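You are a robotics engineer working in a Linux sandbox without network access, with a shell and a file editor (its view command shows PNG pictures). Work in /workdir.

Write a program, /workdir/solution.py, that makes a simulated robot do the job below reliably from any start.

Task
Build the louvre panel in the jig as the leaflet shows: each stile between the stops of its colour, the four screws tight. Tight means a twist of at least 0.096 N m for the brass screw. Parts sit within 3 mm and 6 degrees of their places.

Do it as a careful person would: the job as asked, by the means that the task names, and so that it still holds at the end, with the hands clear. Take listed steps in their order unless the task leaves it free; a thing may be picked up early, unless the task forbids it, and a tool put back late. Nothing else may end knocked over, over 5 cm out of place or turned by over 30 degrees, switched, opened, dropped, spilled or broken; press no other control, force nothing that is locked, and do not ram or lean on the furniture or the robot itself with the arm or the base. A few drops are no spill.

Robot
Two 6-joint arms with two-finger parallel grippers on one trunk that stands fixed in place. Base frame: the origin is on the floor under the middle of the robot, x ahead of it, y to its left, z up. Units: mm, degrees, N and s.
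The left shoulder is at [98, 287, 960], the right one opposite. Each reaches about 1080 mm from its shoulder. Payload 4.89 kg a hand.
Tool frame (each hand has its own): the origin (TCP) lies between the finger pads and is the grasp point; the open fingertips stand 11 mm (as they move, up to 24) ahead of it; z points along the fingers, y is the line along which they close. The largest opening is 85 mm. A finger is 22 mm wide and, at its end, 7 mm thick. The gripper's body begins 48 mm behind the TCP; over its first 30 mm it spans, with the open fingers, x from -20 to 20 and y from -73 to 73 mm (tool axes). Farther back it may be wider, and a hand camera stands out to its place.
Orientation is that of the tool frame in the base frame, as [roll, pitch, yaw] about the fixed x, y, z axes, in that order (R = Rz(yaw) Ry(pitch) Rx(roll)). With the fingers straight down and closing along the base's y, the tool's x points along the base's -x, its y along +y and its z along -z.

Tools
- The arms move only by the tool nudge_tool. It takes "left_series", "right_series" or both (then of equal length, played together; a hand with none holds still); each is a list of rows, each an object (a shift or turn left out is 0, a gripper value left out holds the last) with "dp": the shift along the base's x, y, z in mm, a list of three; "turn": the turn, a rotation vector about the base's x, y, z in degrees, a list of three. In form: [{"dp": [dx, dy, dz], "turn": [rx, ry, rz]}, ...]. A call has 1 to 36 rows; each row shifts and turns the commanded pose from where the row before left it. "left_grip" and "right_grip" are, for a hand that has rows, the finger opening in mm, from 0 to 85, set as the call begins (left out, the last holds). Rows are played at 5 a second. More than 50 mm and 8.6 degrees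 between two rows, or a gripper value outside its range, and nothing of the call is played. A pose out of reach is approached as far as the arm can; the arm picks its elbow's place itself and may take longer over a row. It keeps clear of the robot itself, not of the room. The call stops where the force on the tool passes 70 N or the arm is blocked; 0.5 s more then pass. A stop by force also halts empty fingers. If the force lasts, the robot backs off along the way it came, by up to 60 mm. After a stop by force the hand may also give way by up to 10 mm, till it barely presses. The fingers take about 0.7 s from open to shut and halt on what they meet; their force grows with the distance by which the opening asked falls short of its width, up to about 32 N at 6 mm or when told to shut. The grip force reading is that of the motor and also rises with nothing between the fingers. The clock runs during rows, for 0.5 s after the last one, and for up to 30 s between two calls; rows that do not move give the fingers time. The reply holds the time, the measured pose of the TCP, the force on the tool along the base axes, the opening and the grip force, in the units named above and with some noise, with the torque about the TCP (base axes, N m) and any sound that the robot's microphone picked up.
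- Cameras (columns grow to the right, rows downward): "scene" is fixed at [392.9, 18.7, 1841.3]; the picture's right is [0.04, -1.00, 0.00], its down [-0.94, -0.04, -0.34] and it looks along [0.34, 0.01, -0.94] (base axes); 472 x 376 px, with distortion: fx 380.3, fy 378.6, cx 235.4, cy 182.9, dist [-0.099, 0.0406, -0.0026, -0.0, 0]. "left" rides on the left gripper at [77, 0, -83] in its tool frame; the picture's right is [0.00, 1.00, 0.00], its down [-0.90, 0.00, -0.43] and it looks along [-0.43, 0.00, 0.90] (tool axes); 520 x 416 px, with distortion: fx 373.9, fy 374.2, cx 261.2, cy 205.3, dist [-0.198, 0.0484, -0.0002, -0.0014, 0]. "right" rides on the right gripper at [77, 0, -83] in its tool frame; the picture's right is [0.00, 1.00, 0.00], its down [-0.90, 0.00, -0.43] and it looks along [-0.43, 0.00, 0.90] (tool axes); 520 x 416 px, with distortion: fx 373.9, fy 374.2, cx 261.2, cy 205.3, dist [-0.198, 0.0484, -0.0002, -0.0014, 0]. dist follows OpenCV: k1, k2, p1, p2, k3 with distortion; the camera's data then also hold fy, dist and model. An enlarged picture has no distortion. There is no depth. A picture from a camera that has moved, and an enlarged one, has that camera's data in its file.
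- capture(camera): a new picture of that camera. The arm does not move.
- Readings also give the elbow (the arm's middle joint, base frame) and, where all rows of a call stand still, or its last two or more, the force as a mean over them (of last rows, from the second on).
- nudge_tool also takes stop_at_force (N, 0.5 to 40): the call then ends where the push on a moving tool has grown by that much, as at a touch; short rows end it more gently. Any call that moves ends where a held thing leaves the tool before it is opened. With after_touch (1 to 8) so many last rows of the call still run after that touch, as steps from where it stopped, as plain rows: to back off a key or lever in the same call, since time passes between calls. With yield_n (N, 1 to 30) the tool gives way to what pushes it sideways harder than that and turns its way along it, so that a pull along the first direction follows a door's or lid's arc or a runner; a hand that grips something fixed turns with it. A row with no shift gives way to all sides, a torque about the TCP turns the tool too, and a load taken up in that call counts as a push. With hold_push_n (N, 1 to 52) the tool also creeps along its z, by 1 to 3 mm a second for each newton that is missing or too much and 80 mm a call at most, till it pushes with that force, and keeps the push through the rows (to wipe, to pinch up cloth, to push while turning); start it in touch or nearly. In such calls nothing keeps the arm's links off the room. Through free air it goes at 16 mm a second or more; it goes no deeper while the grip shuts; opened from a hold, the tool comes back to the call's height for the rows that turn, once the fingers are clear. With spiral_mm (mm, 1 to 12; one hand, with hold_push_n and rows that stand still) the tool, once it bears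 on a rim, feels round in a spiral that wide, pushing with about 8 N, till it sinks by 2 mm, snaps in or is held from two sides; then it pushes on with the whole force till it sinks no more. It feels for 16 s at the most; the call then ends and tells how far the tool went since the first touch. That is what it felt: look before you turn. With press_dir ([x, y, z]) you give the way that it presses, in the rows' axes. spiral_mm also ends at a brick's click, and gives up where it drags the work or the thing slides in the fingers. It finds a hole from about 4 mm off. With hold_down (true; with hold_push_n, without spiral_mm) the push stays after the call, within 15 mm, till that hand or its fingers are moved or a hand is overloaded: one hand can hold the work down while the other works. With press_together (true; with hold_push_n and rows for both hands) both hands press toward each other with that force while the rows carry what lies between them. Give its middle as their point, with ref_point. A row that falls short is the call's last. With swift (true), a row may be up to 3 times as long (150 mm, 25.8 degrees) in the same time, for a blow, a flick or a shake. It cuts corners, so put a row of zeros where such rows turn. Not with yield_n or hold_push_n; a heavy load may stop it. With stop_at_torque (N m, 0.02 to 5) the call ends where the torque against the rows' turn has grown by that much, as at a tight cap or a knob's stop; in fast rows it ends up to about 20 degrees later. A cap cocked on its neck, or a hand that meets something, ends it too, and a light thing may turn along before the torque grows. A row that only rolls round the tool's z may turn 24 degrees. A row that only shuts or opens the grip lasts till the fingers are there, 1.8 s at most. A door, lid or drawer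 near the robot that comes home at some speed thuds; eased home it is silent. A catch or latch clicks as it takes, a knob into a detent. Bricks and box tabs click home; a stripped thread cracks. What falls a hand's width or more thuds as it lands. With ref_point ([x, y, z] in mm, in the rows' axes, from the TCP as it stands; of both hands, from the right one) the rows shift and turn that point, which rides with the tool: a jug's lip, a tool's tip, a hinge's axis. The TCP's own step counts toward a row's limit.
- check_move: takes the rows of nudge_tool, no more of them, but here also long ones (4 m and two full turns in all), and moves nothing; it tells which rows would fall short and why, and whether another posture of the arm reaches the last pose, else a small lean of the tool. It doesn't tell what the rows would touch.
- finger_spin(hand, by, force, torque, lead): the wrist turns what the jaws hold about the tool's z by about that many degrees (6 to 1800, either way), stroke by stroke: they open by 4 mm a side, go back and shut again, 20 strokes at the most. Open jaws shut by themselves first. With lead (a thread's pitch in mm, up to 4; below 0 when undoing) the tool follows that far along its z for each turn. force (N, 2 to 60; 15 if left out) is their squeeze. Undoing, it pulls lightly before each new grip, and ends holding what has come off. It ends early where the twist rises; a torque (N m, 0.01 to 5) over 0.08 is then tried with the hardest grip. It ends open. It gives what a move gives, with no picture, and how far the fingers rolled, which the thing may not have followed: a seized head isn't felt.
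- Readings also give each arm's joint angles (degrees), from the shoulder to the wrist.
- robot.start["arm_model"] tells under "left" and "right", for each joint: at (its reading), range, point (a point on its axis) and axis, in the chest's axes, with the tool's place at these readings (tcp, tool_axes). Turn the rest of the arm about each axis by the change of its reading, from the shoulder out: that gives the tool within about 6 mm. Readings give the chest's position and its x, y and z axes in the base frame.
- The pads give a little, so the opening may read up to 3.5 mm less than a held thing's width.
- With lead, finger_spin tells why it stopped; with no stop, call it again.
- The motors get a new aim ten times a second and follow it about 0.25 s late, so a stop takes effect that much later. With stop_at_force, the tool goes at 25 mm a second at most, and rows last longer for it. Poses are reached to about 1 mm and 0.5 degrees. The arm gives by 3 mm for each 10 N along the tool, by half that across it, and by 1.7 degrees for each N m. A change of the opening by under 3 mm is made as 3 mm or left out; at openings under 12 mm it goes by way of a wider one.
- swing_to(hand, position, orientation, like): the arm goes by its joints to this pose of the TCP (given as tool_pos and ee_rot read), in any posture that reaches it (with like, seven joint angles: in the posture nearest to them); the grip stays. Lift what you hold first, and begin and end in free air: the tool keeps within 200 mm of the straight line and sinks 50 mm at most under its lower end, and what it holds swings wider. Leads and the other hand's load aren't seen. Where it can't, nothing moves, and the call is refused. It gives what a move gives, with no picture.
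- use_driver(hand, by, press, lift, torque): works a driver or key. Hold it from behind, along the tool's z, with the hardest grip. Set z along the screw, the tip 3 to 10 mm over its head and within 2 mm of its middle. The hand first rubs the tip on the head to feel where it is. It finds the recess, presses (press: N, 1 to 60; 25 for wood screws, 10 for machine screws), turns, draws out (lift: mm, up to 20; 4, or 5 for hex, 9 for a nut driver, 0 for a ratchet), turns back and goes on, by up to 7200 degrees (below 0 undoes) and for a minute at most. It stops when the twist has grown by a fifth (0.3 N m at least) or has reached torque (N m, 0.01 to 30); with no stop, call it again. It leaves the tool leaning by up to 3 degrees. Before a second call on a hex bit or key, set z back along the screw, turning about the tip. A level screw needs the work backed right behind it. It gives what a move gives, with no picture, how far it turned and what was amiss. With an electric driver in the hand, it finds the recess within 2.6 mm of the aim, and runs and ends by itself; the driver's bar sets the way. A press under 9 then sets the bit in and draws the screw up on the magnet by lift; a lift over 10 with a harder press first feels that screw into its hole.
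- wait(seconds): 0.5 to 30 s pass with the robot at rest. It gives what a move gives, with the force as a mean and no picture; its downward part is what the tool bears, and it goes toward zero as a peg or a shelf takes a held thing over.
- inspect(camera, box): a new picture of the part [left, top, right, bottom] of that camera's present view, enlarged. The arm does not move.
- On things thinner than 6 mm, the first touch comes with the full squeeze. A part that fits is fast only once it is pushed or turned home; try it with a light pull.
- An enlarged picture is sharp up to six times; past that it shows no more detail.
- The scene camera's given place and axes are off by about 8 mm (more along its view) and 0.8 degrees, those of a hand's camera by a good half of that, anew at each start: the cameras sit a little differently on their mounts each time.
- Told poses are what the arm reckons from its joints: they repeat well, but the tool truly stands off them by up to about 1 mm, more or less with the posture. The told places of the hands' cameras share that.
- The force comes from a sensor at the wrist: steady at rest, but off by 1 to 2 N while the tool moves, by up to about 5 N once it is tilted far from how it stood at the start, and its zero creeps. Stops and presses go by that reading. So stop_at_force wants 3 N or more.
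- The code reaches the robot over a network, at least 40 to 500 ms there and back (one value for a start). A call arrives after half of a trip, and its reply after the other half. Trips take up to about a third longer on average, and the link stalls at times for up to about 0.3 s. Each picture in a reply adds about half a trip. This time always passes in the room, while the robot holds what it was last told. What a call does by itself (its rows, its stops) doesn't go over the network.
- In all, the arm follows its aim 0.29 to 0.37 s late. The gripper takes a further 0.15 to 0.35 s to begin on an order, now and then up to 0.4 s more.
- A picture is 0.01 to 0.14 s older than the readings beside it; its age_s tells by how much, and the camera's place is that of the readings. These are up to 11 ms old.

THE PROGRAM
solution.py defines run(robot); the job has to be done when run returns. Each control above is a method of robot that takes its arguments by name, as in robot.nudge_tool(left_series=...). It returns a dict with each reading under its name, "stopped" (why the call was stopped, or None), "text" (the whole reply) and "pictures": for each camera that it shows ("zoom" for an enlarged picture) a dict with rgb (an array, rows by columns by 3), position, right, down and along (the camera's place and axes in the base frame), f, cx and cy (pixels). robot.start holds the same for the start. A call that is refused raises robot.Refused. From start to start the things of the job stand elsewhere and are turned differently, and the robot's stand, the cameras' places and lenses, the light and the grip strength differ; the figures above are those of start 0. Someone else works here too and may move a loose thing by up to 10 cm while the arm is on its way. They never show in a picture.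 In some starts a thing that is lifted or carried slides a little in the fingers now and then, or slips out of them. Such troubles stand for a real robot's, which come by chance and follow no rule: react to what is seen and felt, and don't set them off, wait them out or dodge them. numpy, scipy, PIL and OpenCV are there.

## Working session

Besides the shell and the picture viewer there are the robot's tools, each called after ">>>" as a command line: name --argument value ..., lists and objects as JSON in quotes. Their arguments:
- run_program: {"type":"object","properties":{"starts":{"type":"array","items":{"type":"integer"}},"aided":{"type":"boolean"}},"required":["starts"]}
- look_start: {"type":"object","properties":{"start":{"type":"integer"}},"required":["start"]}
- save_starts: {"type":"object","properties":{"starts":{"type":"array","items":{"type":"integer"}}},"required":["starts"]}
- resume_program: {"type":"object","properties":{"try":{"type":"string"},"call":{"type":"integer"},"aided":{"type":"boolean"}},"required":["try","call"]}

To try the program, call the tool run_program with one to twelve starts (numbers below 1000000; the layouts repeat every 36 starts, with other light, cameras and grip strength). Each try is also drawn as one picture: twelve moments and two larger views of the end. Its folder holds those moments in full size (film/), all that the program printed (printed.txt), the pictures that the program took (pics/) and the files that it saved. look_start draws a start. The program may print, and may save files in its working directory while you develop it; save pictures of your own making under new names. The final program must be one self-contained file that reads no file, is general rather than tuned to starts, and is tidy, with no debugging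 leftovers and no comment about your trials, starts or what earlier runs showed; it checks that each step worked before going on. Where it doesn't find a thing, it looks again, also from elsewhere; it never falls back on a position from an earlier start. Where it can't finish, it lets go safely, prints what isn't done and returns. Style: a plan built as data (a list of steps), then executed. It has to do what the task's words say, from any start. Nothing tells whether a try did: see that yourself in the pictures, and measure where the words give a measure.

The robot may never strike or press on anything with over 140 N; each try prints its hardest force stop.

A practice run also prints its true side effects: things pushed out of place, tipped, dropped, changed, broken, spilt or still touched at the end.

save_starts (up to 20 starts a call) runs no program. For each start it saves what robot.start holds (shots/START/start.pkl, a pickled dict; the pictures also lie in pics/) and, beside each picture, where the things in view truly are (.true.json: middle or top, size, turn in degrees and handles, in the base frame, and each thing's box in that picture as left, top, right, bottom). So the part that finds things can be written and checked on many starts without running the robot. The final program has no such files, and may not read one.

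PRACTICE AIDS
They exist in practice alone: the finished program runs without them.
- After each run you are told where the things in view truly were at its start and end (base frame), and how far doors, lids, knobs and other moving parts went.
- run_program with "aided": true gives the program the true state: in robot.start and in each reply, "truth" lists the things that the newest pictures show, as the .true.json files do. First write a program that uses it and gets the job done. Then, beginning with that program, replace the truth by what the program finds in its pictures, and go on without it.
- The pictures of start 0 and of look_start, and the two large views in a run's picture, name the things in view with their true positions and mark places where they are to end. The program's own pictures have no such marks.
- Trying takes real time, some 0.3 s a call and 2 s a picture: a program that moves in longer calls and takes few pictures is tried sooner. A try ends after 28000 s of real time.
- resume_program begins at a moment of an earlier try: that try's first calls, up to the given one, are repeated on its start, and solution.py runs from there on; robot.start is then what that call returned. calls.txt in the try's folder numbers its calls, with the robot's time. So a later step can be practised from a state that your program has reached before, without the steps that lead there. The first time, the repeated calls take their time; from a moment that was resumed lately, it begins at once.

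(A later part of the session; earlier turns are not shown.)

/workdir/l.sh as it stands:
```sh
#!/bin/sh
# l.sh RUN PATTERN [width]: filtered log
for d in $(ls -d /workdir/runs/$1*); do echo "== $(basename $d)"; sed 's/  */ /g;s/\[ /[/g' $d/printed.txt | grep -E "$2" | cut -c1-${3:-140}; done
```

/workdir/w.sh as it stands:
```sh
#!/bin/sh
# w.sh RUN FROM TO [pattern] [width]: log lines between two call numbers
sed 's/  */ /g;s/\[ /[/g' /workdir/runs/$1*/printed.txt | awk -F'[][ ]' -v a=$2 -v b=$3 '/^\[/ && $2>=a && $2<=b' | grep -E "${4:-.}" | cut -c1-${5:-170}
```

>>> run_program --starts '[1043,1044,1045,1046,1047,1048,1049,1050,1051,1052,1053,1054]'

```text
start 1043: the program ran to its end; ended at 1588 s after 885 calls; force stops 0; side effects: none; picture: runs/069_start1043/film.png
truly, at the start (base frame, mm): red-tipped stile middle [812.0, -265.0, 758.0], turned 3.0 degrees; louvre rail middle [750.0, -525.0, 758.0], turned -88.0 degrees; cover bead middle [782.0, -396.0, 754.0], turned -2.0 degrees; blue-tipped stile middle [792.0, -330.0, 758.0], turned 178.0 degrees; louvre rail middle [747.0, -615.0, 758.0], turned -95.0 degrees; cover bead middle [780.0, -458.0, 754.0], turned -2.0 degrees; louvre slat middle [746.0, 356.0, 767.0], turned 90.0 degrees; louvre slat middle [745.0, 324.0, 767.0], turned 90.0 degrees; louvre slat middle [744.0, 292.0, 767.0], turned 90.0 degrees; louvre slat middle [743.0, 260.0, 767.0], turned 90.0 degrees; louvre slat middle [742.0, 228.0, 767.0], turned 90.0 degrees; louvre slat middle [741.0, 196.0, 767.0], turned 90.0 degrees; brass screw middle [954.0, 306.0, 743.0], turned -157.0 degrees; brass screw middle [886.0, 285.0, 756.0], turned -96.0 degrees; brass screw middle [880.0, 236.0, 756.0], turned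 -96.0 degrees; brass screw middle [874.0, 186.0, 756.0], turned -96.0 degrees
truly, at the end (base frame, mm): red-tipped stile middle [688.0, -50.0, 770.0], turned -90.0 degrees; louvre rail middle [778.0, 70.0, 770.0], turned -90.0 degrees; cover bead middle [689.0, -50.0, 792.0], turned -90.0 degrees; blue-tipped stile middle [868.0, -51.0, 770.0], turned -90.0 degrees; louvre rail middle [778.0, -170.0, 770.0], turned 90.0 degrees; cover bead middle [868.0, -51.0, 792.0], turned 90.0 degrees; louvre slat middle [778.0, -130.0, 771.0], turned -90.0 degrees; louvre slat middle [778.0, -34.0, 771.0], turned -90.0 degrees; louvre slat middle [778.0, -66.0, 771.0], turned -90.0 degrees; louvre slat middle [778.0, -2.0, 771.0], turned -90.0 degrees; louvre slat middle [778.0, 30.0, 771.0], turned -90.0 degrees; louvre slat middle [778.0, -98.0, 771.0], turned -90.0 degrees; brass screw middle [683.0, -120.0, 788.0], turned 90.0 degrees; brass screw middle [873.0, 19.0, 788.0], turned 108.0 degrees; cross screwdriver middle [720.0, 456.0, 841.0], turned 20.0 degrees; electric cross screwdriver middle [797.0, 483.0, 899.0], turned 20.0 degrees
truly, parts that move: way bar (green end pushed in: it drives in; red: o slides from -5 (shut) to 5 (open) mm: 5 at the start, 5 to 5 on the way, 5 at the end; electric cross screwdriver shaft turns from 0 (shut) to 360 (open) degrees: -3835.4 at the start, -7742.2 to -3835.4 on the way, -7742.2 at the end

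start 1044: the program ran to its end; ended at 1855 s after 977 calls; force stops 0; side effects: none; picture: runs/069_start1044/film.png
truly, at the start (base frame, mm): red-tipped stile middle [796.0, -178.0, 758.0], turned -1.0 degrees; louvre rail middle [849.0, -435.0, 758.0], turned -84.0 degrees; cover bead middle [757.0, -305.0, 754.0], turned 0.0 degrees; blue-tipped stile middle [808.0, -233.0, 758.0], turned -180.0 degrees; louvre rail middle [729.0, -519.0, 758.0], turned 80.0 degrees; cover bead middle [758.0, -367.0, 754.0], turned 0.0 degrees; louvre slat middle [724.0, 445.0, 767.0], turned -90.0 degrees; louvre slat middle [725.0, 413.0, 767.0], turned -90.0 degrees; louvre slat middle [726.0, 381.0, 767.0], turned -90.0 degrees; louvre slat middle [727.0, 349.0, 767.0], turned -90.0 degrees; louvre slat middle [728.0, 317.0, 767.0], turned -90.0 degrees; louvre slat middle [729.0, 285.0, 767.0], turned -90.0 degrees; brass screw middle [849.0, 411.0, 743.0], turned -167.0 degrees; brass screw middle [909.0, 381.0, 756.0], turned -91.0 degrees; brass screw middle [908.0, 331.0, 756.0], turned -91.0 degrees; brass screw middle [907.0, 281.0, 756.0], turned -91.0 degrees
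truly, at the end (base frame, mm): red-tipped stile middle [688.0, 50.0, 770.0], turned -90.0 degrees; louvre rail middle [778.0, -70.0, 770.0], turned -90.0 degrees; cover bead middle [689.0, 49.0, 792.0], turned -90.0 degrees; blue-tipped stile middle [868.0, 50.0, 770.0], turned -90.0 degrees; louvre rail middle [778.0, 170.0, 770.0], turned 90.0 degrees; cover bead middle [868.0, 50.0, 792.0], turned 90.0 degrees; louvre slat middle [778.0, 34.0, 771.0], turned -90.0 degrees; louvre slat middle [778.0, 66.0, 771.0], turned -90.0 degrees; louvre slat middle [778.0, 2.0, 771.0], turned -90.0 degrees; louvre slat middle [778.0, 130.0, 771.0], turned -90.0 degrees; louvre slat middle [778.0, 98.0, 771.0], turned -90.0 degrees; louvre slat middle [778.0, -30.0, 771.0], turned -90.0 degrees; brass screw middle [873.0, -20.0, 788.0], turned 152.0 degrees; cross screwdriver middle [754.0, 554.0, 841.0], turned 17.0 degrees; slat comb middle [726.0, 366.0, 751.0], turned -89.0 degrees; electric cross screwdriver middle [836.0, 582.0, 899.0], turned 17.0 degrees
truly, parts that move: way bar (green end pushed in: it drives in; red: o slides from -5 (shut) to 5 (open) mm: 5 at the start, 5 to 5 on the way, 5 at the end; electric cross screwdriver shaft turns from 0 (shut) to 360 (open) degrees: -1897.7 at the start, -7745.2 to -1897.7 on the way, -7745.1 at the end

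start 1045: the program ran to its end; ended at 2088 s after 995 calls; force stops 0; side effects: none; picture: runs/069_start1045/film.png
truly, at the start (base frame, mm): red-tipped stile middle [853.0, -311.0, 758.0], turned 7.0 degrees; louvre rail middle [878.0, -628.0, 758.0], turned -3.0 degrees; cover bead middle [833.0, -442.0, 754.0], turned 0.0 degrees; blue-tipped stile middle [846.0, -381.0, 758.0], turned 1.0 degrees; louvre rail middle [751.0, -597.0, 758.0], turned -104.0 degrees; cover bead middle [833.0, -504.0, 754.0], turned 0.0 degrees; louvre slat middle [795.0, 281.0, 767.0], turned 0.0 degrees; louvre slat middle [792.0, 249.0, 767.0], turned 0.0 degrees; louvre slat middle [788.0, 217.0, 767.0], turned 0.0 degrees; louvre slat middle [784.0, 185.0, 767.0], turned 0.0 degrees; louvre slat middle [781.0, 153.0, 767.0], turned 0.0 degrees; louvre slat middle [777.0, 122.0, 767.0], turned 0.0 degrees; brass screw middle [925.0, 234.0, 743.0], turned 37.0 degrees; brass screw middle [1017.0, 208.0, 756.0], turned -76.0 degrees; brass screw middle [1029.0, 160.0, 756.0], turned -76.0 degrees; brass screw middle [949.0, 79.0, 743.0], turned -4.0 degrees
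truly, at the end (base frame, mm): red-tipped stile middle [738.0, -101.0, 770.0], turned -90.0 degrees; louvre rail middle [829.0, 20.0, 770.0], turned -90.0 degrees; cover bead middle [739.0, -100.0, 792.0], turned -90.0 degrees; blue-tipped stile middle [918.0, -100.0, 770.0], turned -90.0 degrees; louvre rail middle [828.0, -220.0, 770.0], turned 90.0 degrees; cover bead middle [918.0, -100.0, 792.0], turned 90.0 degrees; louvre slat middle [828.0, -52.0, 771.0], turned -90.0 degrees; louvre slat middle [828.0, -148.0, 771.0], turned -90.0 degrees; louvre slat middle [828.0, -84.0, 771.0], turned -90.0 degrees; louvre slat middle [828.0, -20.0, 771.0], turned -90.0 degrees; louvre slat middle [828.0, -116.0, 771.0], turned -90.0 degrees; louvre slat middle [828.0, -180.0, 771.0], turned -90.0 degrees; brass screw middle [733.0, -170.0, 788.0], turned 89.0 degrees; brass screw middle [923.0, -170.0, 788.0], turned 140.0 degrees; brass screw middle [733.0, -30.0, 788.0], turned 149.0 degrees; cross screwdriver middle [744.0, 377.0, 841.0], turned 7.0 degrees
truly, parts that move: way bar (green end pushed in: it drives in; red: o slides from -5 (shut) to 5 (open) mm: 5 at the start, 5 to 5 on the way, 5 at the end; electric cross screwdriver shaft turns from 0 (shut) to 360 (open) degrees: -1906.2 at the start, -7656.1 to -1906.2 on the way, -7656.1 at the end

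start 1046: the program ran to its end; ended at 1670 s after 854 calls; force stops 0; side effects: none; picture: runs/069_start1046/film.png
truly, at the start (base frame, mm): red-tipped stile middle [776.0, -204.0, 758.0], turned 2.0 degrees; louvre rail middle [753.0, -475.0, 758.0], turned -90.0 degrees; cover bead middle [785.0, -339.0, 754.0], turned -3.0 degrees; blue-tipped stile middle [767.0, -270.0, 758.0], turned 5.0 degrees; louvre rail middle [725.0, -555.0, 758.0], turned -104.0 degrees; cover bead middle [739.0, -398.0, 754.0], turned -8.0 degrees; louvre slat middle [726.0, 362.0, 767.0], turned -14.0 degrees; louvre slat middle [726.0, 330.0, 767.0], turned -14.0 degrees; louvre slat middle [725.0, 298.0, 767.0], turned -14.0 degrees; louvre slat middle [725.0, 266.0, 767.0], turned -14.0 degrees; louvre slat middle [724.0, 234.0, 767.0], turned -14.0 degrees; louvre slat middle [723.0, 202.0, 767.0], turned -14.0 degrees; brass screw middle [956.0, 380.0, 756.0], turned -89.0 degrees; brass screw middle [956.0, 330.0, 756.0], turned -89.0 degrees; brass screw middle [956.0, 280.0, 756.0], turned -89.0 degrees; brass screw middle [957.0, 230.0, 756.0], turned -89.0 degrees
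truly, at the end (base frame, mm): red-tipped stile middle [688.0, 0.0, 770.0], turned -90.0 degrees; louvre rail middle [778.0, 120.0, 770.0], turned -90.0 degrees; cover bead middle [868.0, -1.0, 792.0], turned 90.0 degrees; blue-tipped stile middle [868.0, -1.0, 770.0], turned -90.0 degrees; louvre rail middle [778.0, -120.0, 770.0], turned 90.0 degrees; cover bead middle [688.0, 0.0, 792.0], turned -90.0 degrees; louvre slat middle [778.0, 16.0, 771.0], turned -90.0 degrees; louvre slat middle [778.0, -48.0, 771.0], turned -90.0 degrees; louvre slat middle [778.0, 48.0, 771.0], turned -90.0 degrees; louvre slat middle [778.0, 80.0, 771.0], turned -90.0 degrees; louvre slat middle [778.0, -80.0, 771.0], turned -90.0 degrees; louvre slat middle [778.0, -16.0, 771.0], turned -90.0 degrees; brass screw middle [683.0, -70.0, 788.0], turned 97.0 degrees; cross screwdriver middle [824.0, 466.0, 841.0], turned 13.0 degrees; slat comb middle [725.0, 283.0, 751.0], turned -91.0 degrees; bead rest middle [783.0, -372.0, 745.0], turned -93.0 degrees
truly, parts that move: way bar (green end pushed in: it drives in; red: o slides from -5 (shut) to 5 (open) mm: 5 at the start, 5 to 5 on the way, 5 at the end; electric cross screwdriver shaft turns from 0 (shut) to 360 (open) degrees: -1936 at the start, -7709.5 to -1936 on the way, -7709.5 at the end

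start 1047: the program ran to its end; ended at 1642 s after 895 calls; force stops 0; side effects: none; picture: runs/069_start1047/film.png
truly, at the start (base frame, mm): red-tipped stile middle [783.0, -215.0, 758.0], turned 0.0 degrees; louvre rail middle [753.0, -475.0, 758.0], turned -90.0 degrees; cover bead middle [783.0, -342.0, 754.0], turned 0.0 degrees; blue-tipped stile middle [783.0, -277.0, 758.0], turned 0.0 degrees; louvre rail middle [786.0, -620.0, 758.0], turned -143.0 degrees; cover bead middle [757.0, -392.0, 754.0], turned -178.0 degrees; louvre slat middle [738.0, 380.0, 767.0], turned 0.0 degrees; louvre slat middle [738.0, 348.0, 767.0], turned 0.0 degrees; louvre slat middle [738.0, 316.0, 767.0], turned 0.0 degrees; louvre slat middle [738.0, 284.0, 767.0], turned 0.0 degrees; louvre slat middle [738.0, 252.0, 767.0], turned 0.0 degrees; louvre slat middle [738.0, 220.0, 767.0], turned 0.0 degrees; brass screw middle [867.0, 453.0, 743.0], turned -177.0 degrees; brass screw middle [873.0, 325.0, 756.0], turned -90.0 degrees; brass screw middle [873.0, 275.0, 756.0], turned -90.0 degrees; brass screw middle [873.0, 225.0, 756.0], turned -90.0 degrees
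truly, at the end (base frame, mm): red-tipped stile middle [688.0, 0.0, 770.0], turned -90.0 degrees; louvre rail middle [779.0, 120.0, 770.0], turned -90.0 degrees; cover bead middle [689.0, 0.0, 792.0], turned -90.0 degrees; blue-tipped stile middle [868.0, 0.0, 770.0], turned -90.0 degrees; louvre rail middle [777.0, -120.0, 770.0], turned 90.0 degrees; cover bead middle [867.0, 0.0, 792.0], turned 90.0 degrees; louvre slat middle [778.0, 48.0, 771.0], turned -90.0 degrees; louvre slat middle [778.0, 16.0, 771.0], turned -90.0 degrees; louvre slat middle [778.0, -16.0, 771.0], turned -90.0 degrees; louvre slat middle [778.0, 80.0, 771.0], turned -90.0 degrees; louvre slat middle [778.0, -48.0, 771.0], turned -90.0 degrees; louvre slat middle [778.0, -80.0, 771.0], turned -90.0 degrees; brass screw middle [683.0, -70.0, 788.0], turned 157.0 degrees; electric cross screwdriver middle [797.0, 490.0, 899.0], turned 0.0 degrees; way bar (green end pushed in: it drives in; red: o middle [796.0, 485.0, 848.0], slid to 5.0 (shut -5.0, open 5.0); tool block middle [753.0, 490.0, 775.0], turned 0.0 degrees
truly, parts that move: way bar (green end pushed in: it drives in; red: o slides from -5 (shut) to 5 (open) mm: 5 at the start, 5 to 5 on the way, 5 at the end; electric cross screwdriver shaft turns from 0 (shut) to 360 (open) degrees: -0 at the start, -7649.8 to -0 on the way, -7649.8 at the end

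start 1048: the program ran to its end; ended at 1501 s after 836 calls; force stops 0; side effects: none; picture: runs/069_start1048/film.png
truly, at the start (base frame, mm): red-tipped stile middle [767.0, -274.0, 758.0], turned 3.0 degrees; louvre rail middle [703.0, -529.0, 758.0], turned -91.0 degrees; cover bead middle [784.0, -383.0, 754.0], turned -2.0 degrees; blue-tipped stile middle [783.0, -327.0, 758.0], turned 0.0 degrees; louvre rail middle [758.0, -657.0, 758.0], turned 15.0 degrees; cover bead middle [751.0, -449.0, 754.0], turned 169.0 degrees; louvre slat middle [747.0, 322.0, 767.0], turned 0.0 degrees; louvre slat middle [742.0, 290.0, 767.0], turned 0.0 degrees; louvre slat middle [737.0, 259.0, 767.0], turned 0.0 degrees; louvre slat middle [732.0, 227.0, 767.0], turned 0.0 degrees; louvre slat middle [727.0, 195.0, 767.0], turned 0.0 degrees; louvre slat middle [722.0, 164.0, 767.0], turned 0.0 degrees; brass screw middle [873.0, 306.0, 756.0], turned -94.0 degrees; brass screw middle [870.0, 256.0, 756.0], turned -94.0 degrees; brass screw middle [867.0, 206.0, 756.0], turned -94.0 degrees; brass screw middle [863.0, 156.0, 756.0], turned -94.0 degrees
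truly, at the end (base frame, mm): red-tipped stile middle [688.0, -50.0, 770.0], turned -90.0 degrees; louvre rail middle [778.0, 70.0, 770.0], turned -90.0 degrees; cover bead middle [688.0, -49.0, 792.0], turned -90.0 degrees; blue-tipped stile middle [868.0, -50.0, 770.0], turned -90.0 degrees; louvre rail middle [778.0, -170.0, 770.0], turned -90.0 degrees; cover bead middle [868.0, -50.0, 792.0], turned 90.0 degrees; louvre slat middle [778.0, -130.0, 771.0], turned -90.0 degrees; louvre slat middle [778.0, -66.0, 771.0], turned -90.0 degrees; louvre slat middle [778.0, -34.0, 771.0], turned -90.0 degrees; louvre slat middle [778.0, 30.0, 771.0], turned -90.0 degrees; louvre slat middle [778.0, -2.0, 771.0], turned -90.0 degrees; louvre slat middle [778.0, -98.0, 771.0], turned -90.0 degrees; brass screw middle [683.0, -120.0, 788.0], turned 169.0 degrees; brass screw middle [873.0, 20.0, 788.0], turned -175.0 degrees; cross screwdriver middle [795.0, 426.0, 841.0], turned 23.0 degrees; electric cross screwdriver middle [870.0, 456.0, 899.0], turned 23.0 degrees
truly, parts that move: way bar (green end pushed in: it drives in; red: o slides from -5 (shut) to 5 (open) mm: 5 at the start, 5 to 5 on the way, 5 at the end; electric cross screwdriver shaft turns from 0 (shut) to 360 (open) degrees: -7828 at the start, -7845.1 to -7828 on the way, -7845.1 at the end

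start 1049: the program ran to its end; ended at 1870 s after 982 calls; force stops 0; side effects: none; picture: runs/069_start1049/film.png
truly, at the start (base frame, mm): red-tipped stile middle [838.0, -255.0, 758.0], turned -178.0 degrees; louvre rail middle [774.0, -544.0, 758.0], turned -91.0 degrees; cover bead middle [793.0, -395.0, 754.0], turned -6.0 degrees; blue-tipped stile middle [804.0, -332.0, 758.0], turned 1.0 degrees; louvre rail middle [853.0, -617.0, 758.0], turned -71.0 degrees; cover bead middle [787.0, -457.0, 754.0], turned -6.0 degrees; louvre slat middle [721.0, 340.0, 767.0], turned 0.0 degrees; louvre slat middle [726.0, 308.0, 767.0], turned 0.0 degrees; louvre slat middle [731.0, 276.0, 767.0], turned 0.0 degrees; louvre slat middle [736.0, 245.0, 767.0], turned 0.0 degrees; louvre slat middle [740.0, 213.0, 767.0], turned 0.0 degrees; louvre slat middle [745.0, 181.0, 767.0], turned 0.0 degrees; brass screw middle [849.0, 382.0, 743.0], turned -114.0 degrees; brass screw middle [888.0, 298.0, 743.0], turned 78.0 degrees; brass screw middle [951.0, 222.0, 756.0], turned -104.0 degrees; brass screw middle [939.0, 173.0, 756.0], turned -104.0 degrees
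truly, at the end (base frame, mm): red-tipped stile middle [688.0, -50.0, 770.0], turned -90.0 degrees; louvre rail middle [779.0, 69.0, 770.0], turned 90.0 degrees; cover bead middle [688.0, -51.0, 792.0], turned -90.0 degrees; blue-tipped stile middle [868.0, -50.0, 770.0], turned -90.0 degrees; louvre rail middle [777.0, -170.0, 770.0], turned -90.0 degrees; cover bead middle [868.0, -51.0, 792.0], turned 90.0 degrees; louvre slat middle [778.0, -98.0, 771.0], turned -90.0 degrees; louvre slat middle [777.0, -130.0, 771.0], turned -90.0 degrees; louvre slat middle [778.0, -2.0, 771.0], turned -90.0 degrees; louvre slat middle [778.0, 30.0, 771.0], turned -90.0 degrees; louvre slat middle [778.0, -34.0, 771.0], turned -90.0 degrees; louvre slat middle [778.0, -66.0, 771.0], turned -90.0 degrees; brass screw middle [683.0, -120.0, 788.0], turned 76.0 degrees; cross screwdriver middle [710.0, 464.0, 841.0], turned 5.0 degrees; electric cross screwdriver middle [796.0, 468.0, 899.0], turned 6.0 degrees; way bar (green end pushed in: it drives in; red: o middle [795.0, 464.0, 848.0], slid to 5.0 (shut -5.0, open 5.0)
truly, parts that move: electric cross screwdriver shaft turns from 0 (shut) to 360 (open) degrees: -0 at the start, -7742.7 to -0 on the way, -7742.7 at the end; way bar (green end pushed in: it drives in; red: o slides from -5 (shut) to 5 (open) mm: 5 at the start, 5 to 5 on the way, 5 at the end

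start 1050: the program ran to its end; ended at 1600 s after 883 calls; force stops 0; side effects: none; picture: runs/069_start1050/film.png
truly, at the start (base frame, mm): red-tipped stile middle [792.0, -161.0, 758.0], turned 6.0 degrees; louvre rail middle [854.0, -422.0, 758.0], turned -99.0 degrees; cover bead middle [772.0, -289.0, 754.0], turned 0.0 degrees; blue-tipped stile middle [767.0, -233.0, 758.0], turned 2.0 degrees; louvre rail middle [735.0, -530.0, 758.0], turned 86.0 degrees; cover bead middle [772.0, -351.0, 754.0], turned 0.0 degrees; louvre slat middle [734.0, 440.0, 767.0], turned 0.0 degrees; louvre slat middle [732.0, 408.0, 767.0], turned 0.0 degrees; louvre slat middle [730.0, 376.0, 767.0], turned 0.0 degrees; louvre slat middle [728.0, 344.0, 767.0], turned 0.0 degrees; louvre slat middle [727.0, 312.0, 767.0], turned 0.0 degrees; louvre slat middle [725.0, 280.0, 767.0], turned 0.0 degrees; brass screw middle [972.0, 417.0, 756.0], turned -110.0 degrees; brass screw middle [955.0, 370.0, 756.0], turned -110.0 degrees; brass screw middle [937.0, 324.0, 756.0], turned -110.0 degrees; brass screw middle [920.0, 277.0, 756.0], turned -110.0 degrees
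truly, at the end (base frame, mm): red-tipped stile middle [688.0, 50.0, 770.0], turned -90.0 degrees; louvre rail middle [777.0, -70.0, 770.0], turned 90.0 degrees; cover bead middle [688.0, 51.0, 792.0], turned -90.0 degrees; blue-tipped stile middle [868.0, 50.0, 770.0], turned -90.0 degrees; louvre rail middle [779.0, 170.0, 770.0], turned 90.0 degrees; cover bead middle [868.0, 50.0, 792.0], turned 90.0 degrees; louvre slat middle [778.0, 2.0, 771.0], turned -90.0 degrees; louvre slat middle [778.0, 98.0, 771.0], turned -90.0 degrees; louvre slat middle [778.0, 66.0, 771.0], turned -90.0 degrees; louvre slat middle [778.0, 130.0, 771.0], turned -90.0 degrees; louvre slat middle [778.0, 34.0, 771.0], turned -90.0 degrees; louvre slat middle [778.0, -30.0, 771.0], turned -90.0 degrees; brass screw middle [683.0, -20.0, 788.0], turned 70.0 degrees; brass screw middle [873.0, -20.0, 788.0], turned 93.0 degrees; slat comb middle [729.0, 359.0, 751.0], turned -93.0 degrees; cross screwdriver middle [825.0, 535.0, 841.0], turned 21.0 degrees
truly, parts that move: way bar (green end pushed in: it drives in; red: o slides from -5 (shut) to 5 (open) mm: 5 at the start, 5 to 5 on the way, 5 at the end; electric cross screwdriver shaft turns from 0 (shut) to 360 (open) degrees: -1958.5 at the start, -7717.3 to -1958.5 on the way, -7717.3 at the end

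start 1051: the program ran to its end; ended at 1665 s after 950 calls; force stops 0; side effects: none; picture: runs/069_start1051/film.png
truly, at the start (base frame, mm): red-tipped stile middle [805.0, -266.0, 758.0], turned -7.0 degrees; louvre rail middle [707.0, -520.0, 758.0], turned 89.0 degrees; cover bead middle [792.0, -389.0, 754.0], turned 2.0 degrees; blue-tipped stile middle [758.0, -332.0, 758.0], turned 0.0 degrees; louvre rail middle [784.0, -618.0, 758.0], turned -52.0 degrees; cover bead middle [795.0, -451.0, 754.0], turned 2.0 degrees; louvre slat middle [707.0, 316.0, 767.0], turned -135.0 degrees; louvre slat middle [708.0, 284.0, 767.0], turned -135.0 degrees; louvre slat middle [708.0, 252.0, 767.0], turned -135.0 degrees; louvre slat middle [708.0, 220.0, 767.0], turned -135.0 degrees; louvre slat middle [709.0, 188.0, 767.0], turned -135.0 degrees; louvre slat middle [709.0, 156.0, 767.0], turned -135.0 degrees; brass screw middle [974.0, 316.0, 743.0], turned 82.0 degrees; brass screw middle [885.0, 271.0, 756.0], turned -102.0 degrees; brass screw middle [875.0, 222.0, 756.0], turned -102.0 degrees; brass screw middle [864.0, 173.0, 756.0], turned -102.0 degrees
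truly, at the end (base frame, mm): red-tipped stile middle [688.0, -50.0, 770.0], turned -90.0 degrees; louvre rail middle [778.0, -170.0, 770.0], turned 90.0 degrees; cover bead middle [688.0, -49.0, 792.0], turned -90.0 degrees; blue-tipped stile middle [868.0, -51.0, 770.0], turned -90.0 degrees; louvre rail middle [778.0, 70.0, 770.0], turned -90.0 degrees; cover bead middle [867.0, -50.0, 792.0], turned 90.0 degrees; louvre slat middle [778.0, -2.0, 771.0], turned -90.0 degrees; louvre slat middle [778.0, -34.0, 771.0], turned -90.0 degrees; louvre slat middle [778.0, 30.0, 771.0], turned -90.0 degrees; louvre slat middle [778.0, -66.0, 771.0], turned -90.0 degrees; louvre slat middle [778.0, -130.0, 771.0], turned -90.0 degrees; louvre slat middle [778.0, -98.0, 771.0], turned -90.0 degrees; brass screw middle [683.0, -120.0, 788.0], turned 145.0 degrees; brass screw middle [873.0, 19.0, 788.0], turned 102.0 degrees; cross screwdriver middle [708.0, 432.0, 841.0], turned 26.0 degrees; electric cross screwdriver middle [784.0, 470.0, 899.0], turned 26.0 degrees
truly, parts that move: way bar (green end pushed in: it drives in; red: o slides from -5 (shut) to 5 (open) mm: 5 at the start, 5 to 5 on the way, 5 at the end; electric cross screwdriver shaft turns from 0 (shut) to 360 (open) degrees: -7747.3 at the start, -7747.3 to -7747.3 on the way, -7747.3 at the end

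start 1052: the program ran to its end; ended at 1584 s after 860 calls; force stops 0; side effects: none; picture: runs/069_start1052/film.png
truly, at the start (base frame, mm): red-tipped stile middle [760.0, -248.0, 758.0], turned 1.0 degrees; louvre rail middle [722.0, -536.0, 758.0], turned -95.0 degrees; cover bead middle [771.0, -390.0, 754.0], turned 0.0 degrees; blue-tipped stile middle [808.0, -322.0, 758.0], turned -4.0 degrees; louvre rail middle [778.0, -674.0, 758.0], turned -8.0 degrees; cover bead middle [870.0, -469.0, 754.0], turned -176.0 degrees; louvre slat middle [741.0, 331.0, 767.0], turned 45.0 degrees; louvre slat middle [744.0, 299.0, 767.0], turned 45.0 degrees; louvre slat middle [747.0, 267.0, 767.0], turned 45.0 degrees; louvre slat middle [750.0, 235.0, 767.0], turned 45.0 degrees; louvre slat middle [753.0, 203.0, 767.0], turned 45.0 degrees; louvre slat middle [756.0, 172.0, 767.0], turned 45.0 degrees; brass screw middle [883.0, 330.0, 756.0], turned -89.0 degrees; brass screw middle [884.0, 280.0, 756.0], turned -89.0 degrees; brass screw middle [885.0, 230.0, 756.0], turned -89.0 degrees; brass screw middle [876.0, 140.0, 743.0], turned -3.0 degrees
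truly, at the end (base frame, mm): red-tipped stile middle [688.0, -51.0, 770.0], turned -90.0 degrees; louvre rail middle [777.0, -170.0, 770.0], turned 90.0 degrees; cover bead middle [689.0, -51.0, 792.0], turned -90.0 degrees; blue-tipped stile middle [868.0, -50.0, 770.0], turned -90.0 degrees; louvre rail middle [779.0, 70.0, 770.0], turned -90.0 degrees; cover bead middle [868.0, -50.0, 792.0], turned 90.0 degrees; louvre slat middle [778.0, -34.0, 771.0], turned -90.0 degrees; louvre slat middle [778.0, -66.0, 771.0], turned -90.0 degrees; louvre slat middle [778.0, 30.0, 771.0], turned -90.0 degrees; louvre slat middle [778.0, -2.0, 771.0], turned -90.0 degrees; louvre slat middle [778.0, -98.0, 771.0], turned -90.0 degrees; louvre slat middle [778.0, -130.0, 771.0], turned -90.0 degrees; brass screw middle [683.0, -121.0, 788.0], turned 168.0 degrees; brass screw middle [873.0, 20.0, 788.0], turned 113.0 degrees; cross screwdriver middle [828.0, 477.0, 841.0], turned -11.0 degrees; bead rest middle [771.0, -424.0, 745.0], turned -90.0 degrees
truly, parts that move: way bar (green end pushed in: it drives in; red: o slides from -5 (shut) to 5 (open) mm: 5 at the start, 5 to 5 on the way, 5 at the end; electric cross screwdriver shaft turns from 0 (shut) to 360 (open) degrees: -7651.7 at the start, -7651.7 to -7651.7 on the way, -7651.7 at the end

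start 1053: the program ran to its end; ended at 2063 s after 946 calls; force stops 0; side effects: none; picture: runs/069_start1053/film.png
truly, at the start (base frame, mm): red-tipped stile middle [869.0, -316.0, 758.0], turned 5.0 degrees; louvre rail middle [769.0, -580.0, 758.0], turned -91.0 degrees; cover bead middle [784.0, -451.0, 754.0], turned -3.0 degrees; blue-tipped stile middle [798.0, -385.0, 758.0], turned -3.0 degrees; louvre rail middle [791.0, -655.0, 758.0], turned -71.0 degrees; cover bead middle [781.0, -513.0, 754.0], turned -3.0 degrees; louvre slat middle [709.0, 273.0, 767.0], turned 0.0 degrees; louvre slat middle [711.0, 241.0, 767.0], turned 0.0 degrees; louvre slat middle [712.0, 209.0, 767.0], turned 0.0 degrees; louvre slat middle [714.0, 177.0, 767.0], turned 0.0 degrees; louvre slat middle [716.0, 145.0, 767.0], turned 0.0 degrees; louvre slat middle [717.0, 113.0, 767.0], turned 0.0 degrees; brass screw middle [873.0, 280.0, 756.0], turned -93.0 degrees; brass screw middle [870.0, 230.0, 756.0], turned -93.0 degrees; brass screw middle [867.0, 180.0, 756.0], turned -93.0 degrees; brass screw middle [872.0, 92.0, 743.0], turned 11.0 degrees
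truly, at the end (base frame, mm): red-tipped stile middle [688.0, -100.0, 770.0], turned -90.0 degrees; louvre rail middle [778.0, 20.0, 770.0], turned -90.0 degrees; cover bead middle [689.0, -100.0, 792.0], turned -90.0 degrees; blue-tipped stile middle [868.0, -100.0, 770.0], turned -90.0 degrees; louvre rail middle [778.0, -220.0, 770.0], turned -90.0 degrees; cover bead middle [868.0, -100.0, 792.0], turned 90.0 degrees; louvre slat middle [778.0, -148.0, 771.0], turned -90.0 degrees; louvre slat middle [778.0, -116.0, 771.0], turned -90.0 degrees; louvre slat middle [778.0, -20.0, 771.0], turned -90.0 degrees; louvre slat middle [778.0, -52.0, 771.0], turned -90.0 degrees; louvre slat middle [778.0, -180.0, 771.0], turned -90.0 degrees; louvre slat middle [778.0, -84.0, 771.0], turned -90.0 degrees; brass screw middle [683.0, -170.0, 788.0], turned 90.0 degrees; electric cross screwdriver middle [881.0, 416.0, 899.0], turned 15.0 degrees; slat comb middle [713.0, 193.0, 751.0], turned -87.0 degrees; way bar (green end pushed in: it drives in; red: o middle [883.0, 411.0, 848.0], slid to 5.0 (shut -5.0, open 5.0)
truly, parts that move: way bar (green end pushed in: it drives in; red: o slides from -5 (shut) to 5 (open) mm: 5 at the start, 5 to 5 on the way, 5 at the end; electric cross screwdriver shaft turns from 0 (shut) to 360 (open) degrees: -3920 at the start, -7798.3 to -3919.9 on the way, -7798.3 at the end

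start 1054: the program ran to its end; ended at 2083 s after 1044 calls; force stops 0; side effects: none; picture: runs/069_start1054/film.png
truly, at the start (base frame, mm): red-tipped stile middle [815.0, -259.0, 758.0], turned -1.0 degrees; louvre rail middle [810.0, -541.0, 758.0], turned -93.0 degrees; cover bead middle [818.0, -396.0, 754.0], turned -2.0 degrees; blue-tipped stile middle [789.0, -325.0, 758.0], turned 0.0 degrees; louvre rail middle [705.0, -672.0, 758.0], turned 19.0 degrees; cover bead middle [815.0, -458.0, 754.0], turned -2.0 degrees; louvre slat middle [727.0, 371.0, 767.0], turned 180.0 degrees; louvre slat middle [728.0, 339.0, 767.0], turned 90.0 degrees; louvre slat middle [730.0, 307.0, 767.0], turned 120.0 degrees; louvre slat middle [732.0, 275.0, 767.0], turned 90.0 degrees; louvre slat middle [734.0, 243.0, 767.0], turned 120.0 degrees; louvre slat middle [736.0, 211.0, 767.0], turned 90.0 degrees; brass screw middle [889.0, 363.0, 756.0], turned -90.0 degrees; brass screw middle [889.0, 313.0, 756.0], turned -90.0 degrees; brass screw middle [889.0, 263.0, 756.0], turned -90.0 degrees; cross screwdriver middle [788.0, 462.0, 841.0], turned 14.0 degrees
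truly, at the end (base frame, mm): red-tipped stile middle [688.0, -50.0, 770.0], turned -90.0 degrees; louvre rail middle [777.0, -170.0, 770.0], turned -90.0 degrees; cover bead middle [688.0, -49.0, 792.0], turned -90.0 degrees; blue-tipped stile middle [868.0, -50.0, 770.0], turned -90.0 degrees; louvre rail middle [778.0, 70.0, 770.0], turned -90.0 degrees; cover bead middle [868.0, -50.0, 792.0], turned 90.0 degrees; louvre slat middle [778.0, -130.0, 771.0], turned -90.0 degrees; louvre slat middle [778.0, -66.0, 771.0], turned -90.0 degrees; louvre slat middle [778.0, -34.0, 771.0], turned -90.0 degrees; louvre slat middle [778.0, -2.0, 771.0], turned -90.0 degrees; louvre slat middle [778.0, 30.0, 771.0], turned -90.0 degrees; louvre slat middle [778.0, -98.0, 771.0], turned -90.0 degrees; brass screw middle [683.0, -120.0, 788.0], turned 94.0 degrees; brass screw middle [873.0, 20.0, 788.0], turned -172.0 degrees; cross screwdriver middle [788.0, 462.0, 841.0], turned 14.0 degrees; electric cross screwdriver middle [871.0, 481.0, 899.0], turned 15.0 degrees
truly, parts that move: way bar (green end pushed in: it drives in; red: o slides from -5 (shut) to 5 (open) mm: 5 at the start, 5 to 5 on the way, 5 at the end; electric cross screwdriver shaft turns from 0 (shut) to 360 (open) degrees: -0 at the start, -7862.3 to -0 on the way, -7862.2 at the end
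```

```bash
cd /workdir; ./l.sh 069 'TROUBLE|FAILED|ALL DONE|Trace|LEANT|HUNT|SOUND.*thud|SWEEP|PUSH' 130; grep -h SUNK runs/069*/printed.txt | awk '{print $6,$7}' | sort | awk '{printf "%s:%s ",substr($1,1,1),$2}'
```

```text
== 069_start1043
[885 1588] ALL DONE
== 069_start1044
[143 271] TROUBLE fit the left rail the rail 1 does not show where it was None None
[282 556] TROUBLE slide in slat 2 the slat 2 has slipped out of the left hand None None
[307 602] HUNT slat 2 [728.58 317.43 770. ] <[729.2 317.2 767.2] r[0.4 0.1 1.6]> 0.83 0.82
[977 1855] ALL DONE
== 069_start1045
[77 145] TROUBLE lay the red stile the red stile does not show where it was None None
[647 1337] TROUBLE stand screw 3 in its hole the fingers did not close on the screw 3 None None
[726 1505] TROUBLE stand screw 4 in its hole the fingers did not close on the screw 4 None None
[757 1571] TROUBLE stand screw 4 in its hole the fingers did not close on the screw 4 None None
[782 1616] SWEEP -0.23 <[965.7 73.9 764.9] r[160. 0. 69.]> [-0.87 0.5 0. ]
[922 1935] TROUBLE tighten screw 3 the screw has not been driven home None None
[995 2088] ALL DONE
== 069_start1046
[854 1670] ALL DONE
== 069_start1047
[895 1642] ALL DONE
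== 069_start1048
[836 1501] ALL DONE
== 069_start1049
[166 317] TROUBLE fit the right rail the rail 2 does not show where it was None None
[221 418] TROUBLE slide in slat 1 the slat 1 has slipped out of the left hand None None
[246 463] HUNT slat 1 [738.09 196.58 770. ] <[705.1 244.3 768.4] r[-17. 0.1 -171.2]> 0.84 0.50
[250 472] TROUBLE slide in slat 1 the slat 1 is not where it was None None
[275 517] HUNT slat 1 [705.98 239.12 770. ] <[706.2 239.1 768. ] r[-0.2 0.1 8.8]> 0.87 0.76
[982 1870] ALL DONE
== 069_start1050
[883 1600] ALL DONE
== 069_start1051
[531 915] TROUBLE slide in slat 5 the slat does not enter its grooves None None
[950 1665] ALL DONE
== 069_start1052
[860 1584] ALL DONE
== 069_start1053
[146 310] TROUBLE fit the left rail the rail 1 has slipped out of the right hand None None
[167 351] HUNT rail 1 [767.07 -576.21 770. ] <[766.6 -575.5 758.6] r[0.3 0.2 6.5]> 0.97 0.97
[946 2063] ALL DONE
== 069_start1054
[183 354] TROUBLE fit the right rail the rail 2 has slipped out of the right hand None None
[204 389] HUNT rail 2 [819.25 -432.32 770. ] <[816.6 -461.4 776.1] r[-0.1 0.2 29.8]> 0.95 0.92
[538 1046] TROUBLE slide in slat 6 the slat 6 has slipped out of the left hand None None
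[563 1091] HUNT slat 6 [732.84 361.11 770. ] <[731.4 360.6 782.8] r[-179.8 0.1 2.7]> 0.88 0.86
[791 1542] TROUBLE stand screw 4 in its hole the screw 4 has slipped out of the left hand None None
[836 1627] SWEEP -3.09 <[777.9 154. 764.5] r[-172. 0. 158.9]> [-1. 0. 0.]
[1044 2083] ALL DONE
F:793.43 T:786.64 T:786.85 T:786.85 T:786.91 T:786.93 T:787.01 T:787.03 T:787.04 T:787.05 T:787.12 T:787.13 T:787.14 T:787.14 T:787.14 T:787.15 T:787.16 T:787.20 T:787.23 T:787.24 T:787.25 T:787.25 T:787.27 T:787.29 T:787.33 T:787.35 T:787.36 T:787.36 T:787.42 T:787.43 T:787.44 T:787.45 T:787.46 T:787.48 T:787.53 T:787.54 T:787.55 T:787.74 T:787.84 T:788.05 T:788.14 T:789.65 T:789.70 T:789.75 T:789.78 T:789.96 T:789.98 T:790.21 T:790.38 
```

```bash
cd /workdir && ./w.sh 069_start1051 425 550 'watch|sight|slat at|slid|TROUB|taken|offset' 130 | head -70
```

```text
[429 774] DONE 10 slide in slat 4 tries 0 cpu 34.65
[448 808] watch 1.00 1.00 [0.86 -0.08 0.35 -0.5 0.03 0.1 ]
[453 819] taken over 6.80 [0.01 -0.73 0.8 ] [0.09 0.12 0. ] [-0.16 -0.42 0.4 0.03 0.08 0.1 ]
[461 838] watch 1.00 1.00 [-0.13 0. 1.32 0.06 0.02 0.04]
[461 838] offset red stile 0.98 [0.89 0.55 1.16 0.28 0.28 0.16] [0.41 -1.28 0.26]
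[461 838] offset blue stile 0.93 [0.86 0.49 1.18 0.27 0.28 0.16] [0.77 -0.96 0.54]
[461 838] sight [-0.9 0.26 0.02]
[463 840] offset red stile 0.94 [0.41 0.15 0.38 0.29 0.15 0.07] [-0.17 -0.18 0.23]
[463 840] offset blue stile 0.96 [1.55 1.09 0.72 0.29 0.26 0.2 ] [-0.11 0.07 0.37]
[465 842] slat at 0 0 19 <[0.1 -0.1 53.6] r[0.2 0. -0.3]>
[466 844] slid 42.77 [-1.2 -1.4 0.8] [0.18 -0.06 0.09]
[470 849] watch 1.00 1.00 [1.28 -0.01 1.35 0.04 -0.97 -0. ]
[470 849] offset red stile 0.91 [0.97 0.6 1.21 0.29 0.27 0.16] [0.41 -0.79 0.22]
[470 849] offset blue stile 0.94 [0.9 0.49 1.17 0.27 0.28 0.16] [0.61 -0.81 0.57]
[470 849] sight [0.66 0.38 -0.97]
[472 850] offset red stile 0.95 [0.35 0.14 0.33 0.29 0.14 0.07] [-0.1 -0.19 0.18]
[472 850] offset blue stile 0.96 [1.56 1.11 0.7 0.29 0.26 0.2 ] [-0.07 0.1 0.31]
[474 852] slat at -1 0 19 <[-1.3 -0.3 54.6] r[-0.2 0.2 -0. ]>
[475 854] slid 43.59 [0.6 -1. 1.7] [0.19 -0.04 -0.08]
[479 858] watch 1.00 1.00 [0.04 0.02 0.83 0.07 0.19 0.07]
[479 858] offset red stile 0.87 [0.98 0.59 1.21 0.29 0.27 0.17] [0.31 -0.9 0.23]
[479 858] offset blue stile 0.93 [0.92 0.48 1.09 0.28 0.26 0.16] [0.49 -0.98 0.65]
[479 858] sight [-0.45 -0.32 0.19]
[481 860] offset red stile 0.95 [0.35 0.09 0.33 0.2 0.14 0.06] [-0.12 -0.22 0.4 ]
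[481 860] offset blue stile 0.98 [1.56 1.11 0.71 0.29 0.26 0.2 ] [0.05 -0.01 0.52]
[483 862] slat at 1 0 19 <[1.4 0.2 53.6] r[-0.3 0. 0.4]>
[484 864] slid 42.47 [-1.8 -1.2 1.4] [0.07 -0.17 -0.01]
[488 868] watch 0.97 0.81 [0.35 0.05 1.39 0.05 -0.44 0.06]
[488 868] offset red stile 0.95 [0.99 0.61 1.21 0.29 0.27 0.16] [0.5 -0.77 0.15]
[488 868] offset blue stile 0.87 [0.98 0.55 1.27 0.29 0.28 0.17] [0.48 -0.68 0.38]
[488 868] sight [-0.13 0.64 -0.44]
[490 870] offset red stile 0.94 [0.36 0.14 0.34 0.29 0.14 0.07] [-0.1 -0.05 0.16]
[490 870] offset blue stile 0.97 [1.55 1.1 0.71 0.29 0.26 0.2 ] [-0.07 0.01 0.38]
[492 872] slat at 0 1 19 <[0.1 1.3 53.9] r[0.1 0.2 -0.2]>
[493 874] slid 35.76 [-0.9 -1.5 -0.8] [-0.01 -0.14 -0.02]
[497 879] watch 0.91 0.80 [1.24 0.04 0.66 0.03 0.28 -0.03]
[497 879] offset red stile 0.89 [0.97 0.6 1.21 0.29 0.27 0.16] [0.35 -0.91 0.35]
[497 879] offset blue stile 0.94 [0.93 0.49 1.16 0.28 0.28 0.16] [0.54 -0.5 0.36]
[497 879] sight [0.69 0.05 0.28]
[499 880] offset red stile 0.92 [0.35 0.14 0.34 0.29 0.14 0.07] [-0.16 0.08 0.17]
[499 880] offset blue stile 0.97 [1.54 1.09 0.71 0.29 0.26 0.2 ] [-0.29 0.34 0.46]
[501 883] slat at 0 -1 20 <[0.1 -0.7 53.8] r[-0. 0.1 0.1]>
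[502 884] slid 45.69 [-1. -0.5 0.8] [0.14 -0.1 -0.04]
[506 888] watch 0.97 0.90 [-0.04 0.06 0.83 0.05 -0.07 0. ]
[506 888] offset red stile 0.95 [0.97 0.61 1.22 0.29 0.27 0.17] [0.65 -1.54 0.46]
[506 888] offset blue stile 0.95 [0.9 0.49 1.15 0.27 0.28 0.16] [0.64 -1.07 0.52]
[506 888] sight [-0.68 -0.29 -0.07]
[508 890] offset red stile 0.95 [0.35 0.09 0.32 0.21 0.13 0.06] [-0.17 -0.58 0.44]
[508 890] offset blue stile 0.98 [1.55 1.1 0.71 0.29 0.26 0.2 ] [-0.16 0.19 0.57]
[510 892] slat at 0 0 19 <[0.3 0.3 54. ] r[-0. 0. 0.1]>
[511 894] slid 41.65 [-1.5 -1.3 0.5] [0.07 0.04 0.07]
[515 898] watch 1.00 1.00 [1.17 0.06 1.26 0.05 -0.29 0.02]
[515 898] offset red stile 0.94 [0.95 0.6 1.21 0.29 0.27 0.16] [0.43 -1.39 0.44]
[515 898] offset blue stile 0.96 [0.92 0.49 1.16 0.28 0.28 0.16] [0.46 -0.87 0.38]
[515 898] sight [0.71 0.37 -0.29]
[517 900] offset red stile 0.92 [0.35 0.11 0.34 0.25 0.14 0.06] [0.04 -0.79 0.29]
[517 900] offset blue stile 0.98 [1.57 1.1 0.71 0.29 0.26 0.2 ] [-0.05 0.13 0.57]
[519 902] slat at -2 0 20 <[-1.6 0.3 53.7] r[0.1 0. -0.2]>
[520 904] slid 43.03 [1.8 -0.3 2.5] [0.17 -0.03 -0.18]
[524 908] watch 0.88 0.78 [0.05 0.03 0.93 0.03 -0.09 -0.01]
[524 908] offset red stile 0.96 [0.97 0.6 1.22 0.29 0.27 0.17] [0.74 -1.47 0.4 ]
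[524 908] offset blue stile 0.97 [0.89 0.5 1.12 0.28 0.27 0.16] [0.71 -0.95 0.58]
[524 908] sight [-0.66 -0.15 -0.09]
[526 910] offset red stile 0.95 [0.35 0.14 0.34 0.29 0.14 0.07] [-0.06 -0.81 0.06]
[526 910] offset blue stile 0.98 [1.56 1.11 0.71 0.29 0.26 0.2 ] [-0.05 0.02 0.25]
[528 912] slat at 2 0 20 <[1.5 -0.5 54.5] r[-0.3 -0.1 -0.2]>
[529 913] slid 45.72 [-0.3 -0.9 0.8] [0.12 0. 0. ]
[531 915] TROUBLE slide in slat 5 the slat does not enter its grooves None None
[539 930] watch 1.00 1.00 [1.09 0.03 1.12 0.06 -0.04 0. ]
[539 930] offset red stile 0.87 [0.95 0.59 1.24 0.29 0.28 0.17] [0.48 -1.54 0.37]
```

```bash
cd /workdir && ./w.sh 069_start1045 630 830 'lying|grasp|gripped|TROUB|SWEEP|refit screw [34]|set down|PROP' 150; ./w.sh 069_start1045 890 945 'sight|load|drive|SUNK' 170
```

```text
[636 1312] lying [2.73 0.92 949. 79. 743. ] [1.05 0.61 957. 76. 752. ] [0.66 0.22 964. 79. 743. ]
[636 1312] grasp screw 3 100.00
[636 1312] grasp screw 3 11
[636 1312] grasp screw 3 12.02 9.00 19.00 <[-17.5 -2.3 38.9] r[-173.4 -40.8 -4.9]>
[640 1327] refit screw 3 0.75 0.75 <[949.3 79.1 743.2] r[3.8 83. -180. ]> [0.14 -0.17 -0.02 0.07 0. 0.53]
[644 1334] gripped 19.10 [-0.9 3.1 2.1] [-0. 0.54 5.03 0.03 0.05 -0.09]
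[647 1337] TROUBLE stand screw 3 in its hole the fingers did not close on the screw 3 None None
[669 1378] lying [2.93 0.98 926. 234. 743. ] [1.57 0.61 920. 229. 752. ] [1.08 0.22 934. 238. 752. ]
[669 1378] grasp screw 3 4.18 9.00 19.00 <[-17.5 0. 24.1] r[180. 31. 180.]>
[673 1389] refit screw 3 1.00 1.00 <[925.2 234. 743.4] r[8.7 83. -135. ]> [-0.71 -0.44 0.1 -0.01 -0.01 -0.16]
[679 1399] gripped 9.40 [-0.56 2.84 1.31] [-0.4 0.84 0.09 0.2 -0.14 0.16]
[716 1480] lying [2.72 0.95 949. 79. 743. ] [0.86 0.08 929. 81. 744. ] [0.85 0.17 950. 81. 752. ]
[716 1480] grasp screw 4 100.00
[716 1480] grasp screw 4 11
[716 1480] grasp screw 4 11.64 9.00 19.00 <[-17.5 -2.3 38.9] r[-173.4 -40.8 -4.9]>
[720 1496] refit screw 4 0.51 0.51 <[949. 79. 743.3] r[2.5 83. 180. ]> [0.07 -0.16 -0.01 0.19 0. 1.52]
[723 1502] gripped 19.10 [0.4 3.3 2. ] [0.02 0.11 5.11 -0.1 -0.26 -0.01]
[726 1505] TROUBLE stand screw 4 in its hole the fingers did not close on the screw 4 None None
[748 1547] lying [2.73 0.92 949. 79. 743. ] [1.07 0.38 962. 79. 744. ] [0.7 0. 965. 77. 752. ]
[748 1547] grasp screw 4 18
[748 1547] grasp screw 4 11
[748 1547] grasp screw 4 14.21 24.00 34.00 <[-21.6 -9.3 8.1] r[-104.5 -27.4 -72.6]>
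[752 1563] refit screw 4 0.83 0.71 <[949.8 78.4 743.2] r[4.1 83. 180. ]> [0.7 -1.01 -0.09 -0.02 0. -0.16]
[754 1568] gripped 34.60 [-0.2 1.9 2.4] [0.7 0.38 6.42 0.02 0.07 0.14]
[757 1571] TROUBLE stand screw 4 in its hole the fingers did not close on the screw 4 None None
[782 1616] lying [2.81 0.94 949. 79. 743. ] [0.89 0. 941. 71. 752. ] [0.8 0.31 929. 78. 743. ]
[782 1616] grasp screw 4 100.00
[782 1616] grasp screw 4 11
[782 1616] grasp screw 4 20
[782 1616] SWEEP -0.23 <[965.7 73.9 764.9] r[160. 0. 69.]> [-0.87 0.5 0. ]
[792 1678] lying [2.95 0.95 913. 96. 743. ] [0.67 0. 912. 89. 752. ]
[792 1678] grasp screw 4 15.85 9.00 14.00 <[-18.4 0. 22.8] r[180. 35. 180.]>
[797 1693] refit screw 4 0.98 0.94 <[913.2 95.5 743.3] r[-5.5 83. -180. ]> [-0.07 -0.32 0.01 0.15 0. 1.25]
[802 1703] gripped 8.60 [-0.71 3.38 1.49] [0.18 0.24 0.26 -0.13 -0.08 0.14]
[820 1736] grasp driver 3.00 42.00 52.00 <[0. 0. -24.] r[180. 50. 90.]>
[828 1753] gripped 42.10 [1.34 -0.15 0.17] [0.2 -0.12 1.27 0.09 -0.13 -0.12]
[895 1889] load 42.10 0.94 0.91 [0.74 -0.53 -2.84 -0.7 -0.64 0.15]
[905 1904] sight 0.81 [-0.99 -9.3 -1.03] [0.35 0.21 0.4 0.31 0.53 0. ] 0.65 [0.33 -1.13 -0.18]
[907 1910] SUNK screw 3 False 793.43
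[922 1935] TROUBLE tighten screw 3 the screw has not been driven home None None
[928 1943] load 42.10 1.00 1.00 [-1.09 1.19 -7.28 -1.53 -1.54 0.11]
[939 1961] sight 0.76 [-0.11 -2.41 -0.85] [0.28 0.21 0.41 0.31 0.43 0. ] 0.82 [0.17 -1.07 6.01]
[942 1971] drive 13 [-1.32 2.77 6.89] [-0.28 -0.07 -0.01] [-0.68 0.09 -10.08 -0.26 -0.3 0. ] 42.10
[943 1975] drive 13 [-1.06 2.7 8.27] [-0.39 -0.1 0.58] [0.32 0.59 -14.88 -0.5 -0.37 1.05] 42.10
[943 1975] SUNK screw 3 True 787.43
```

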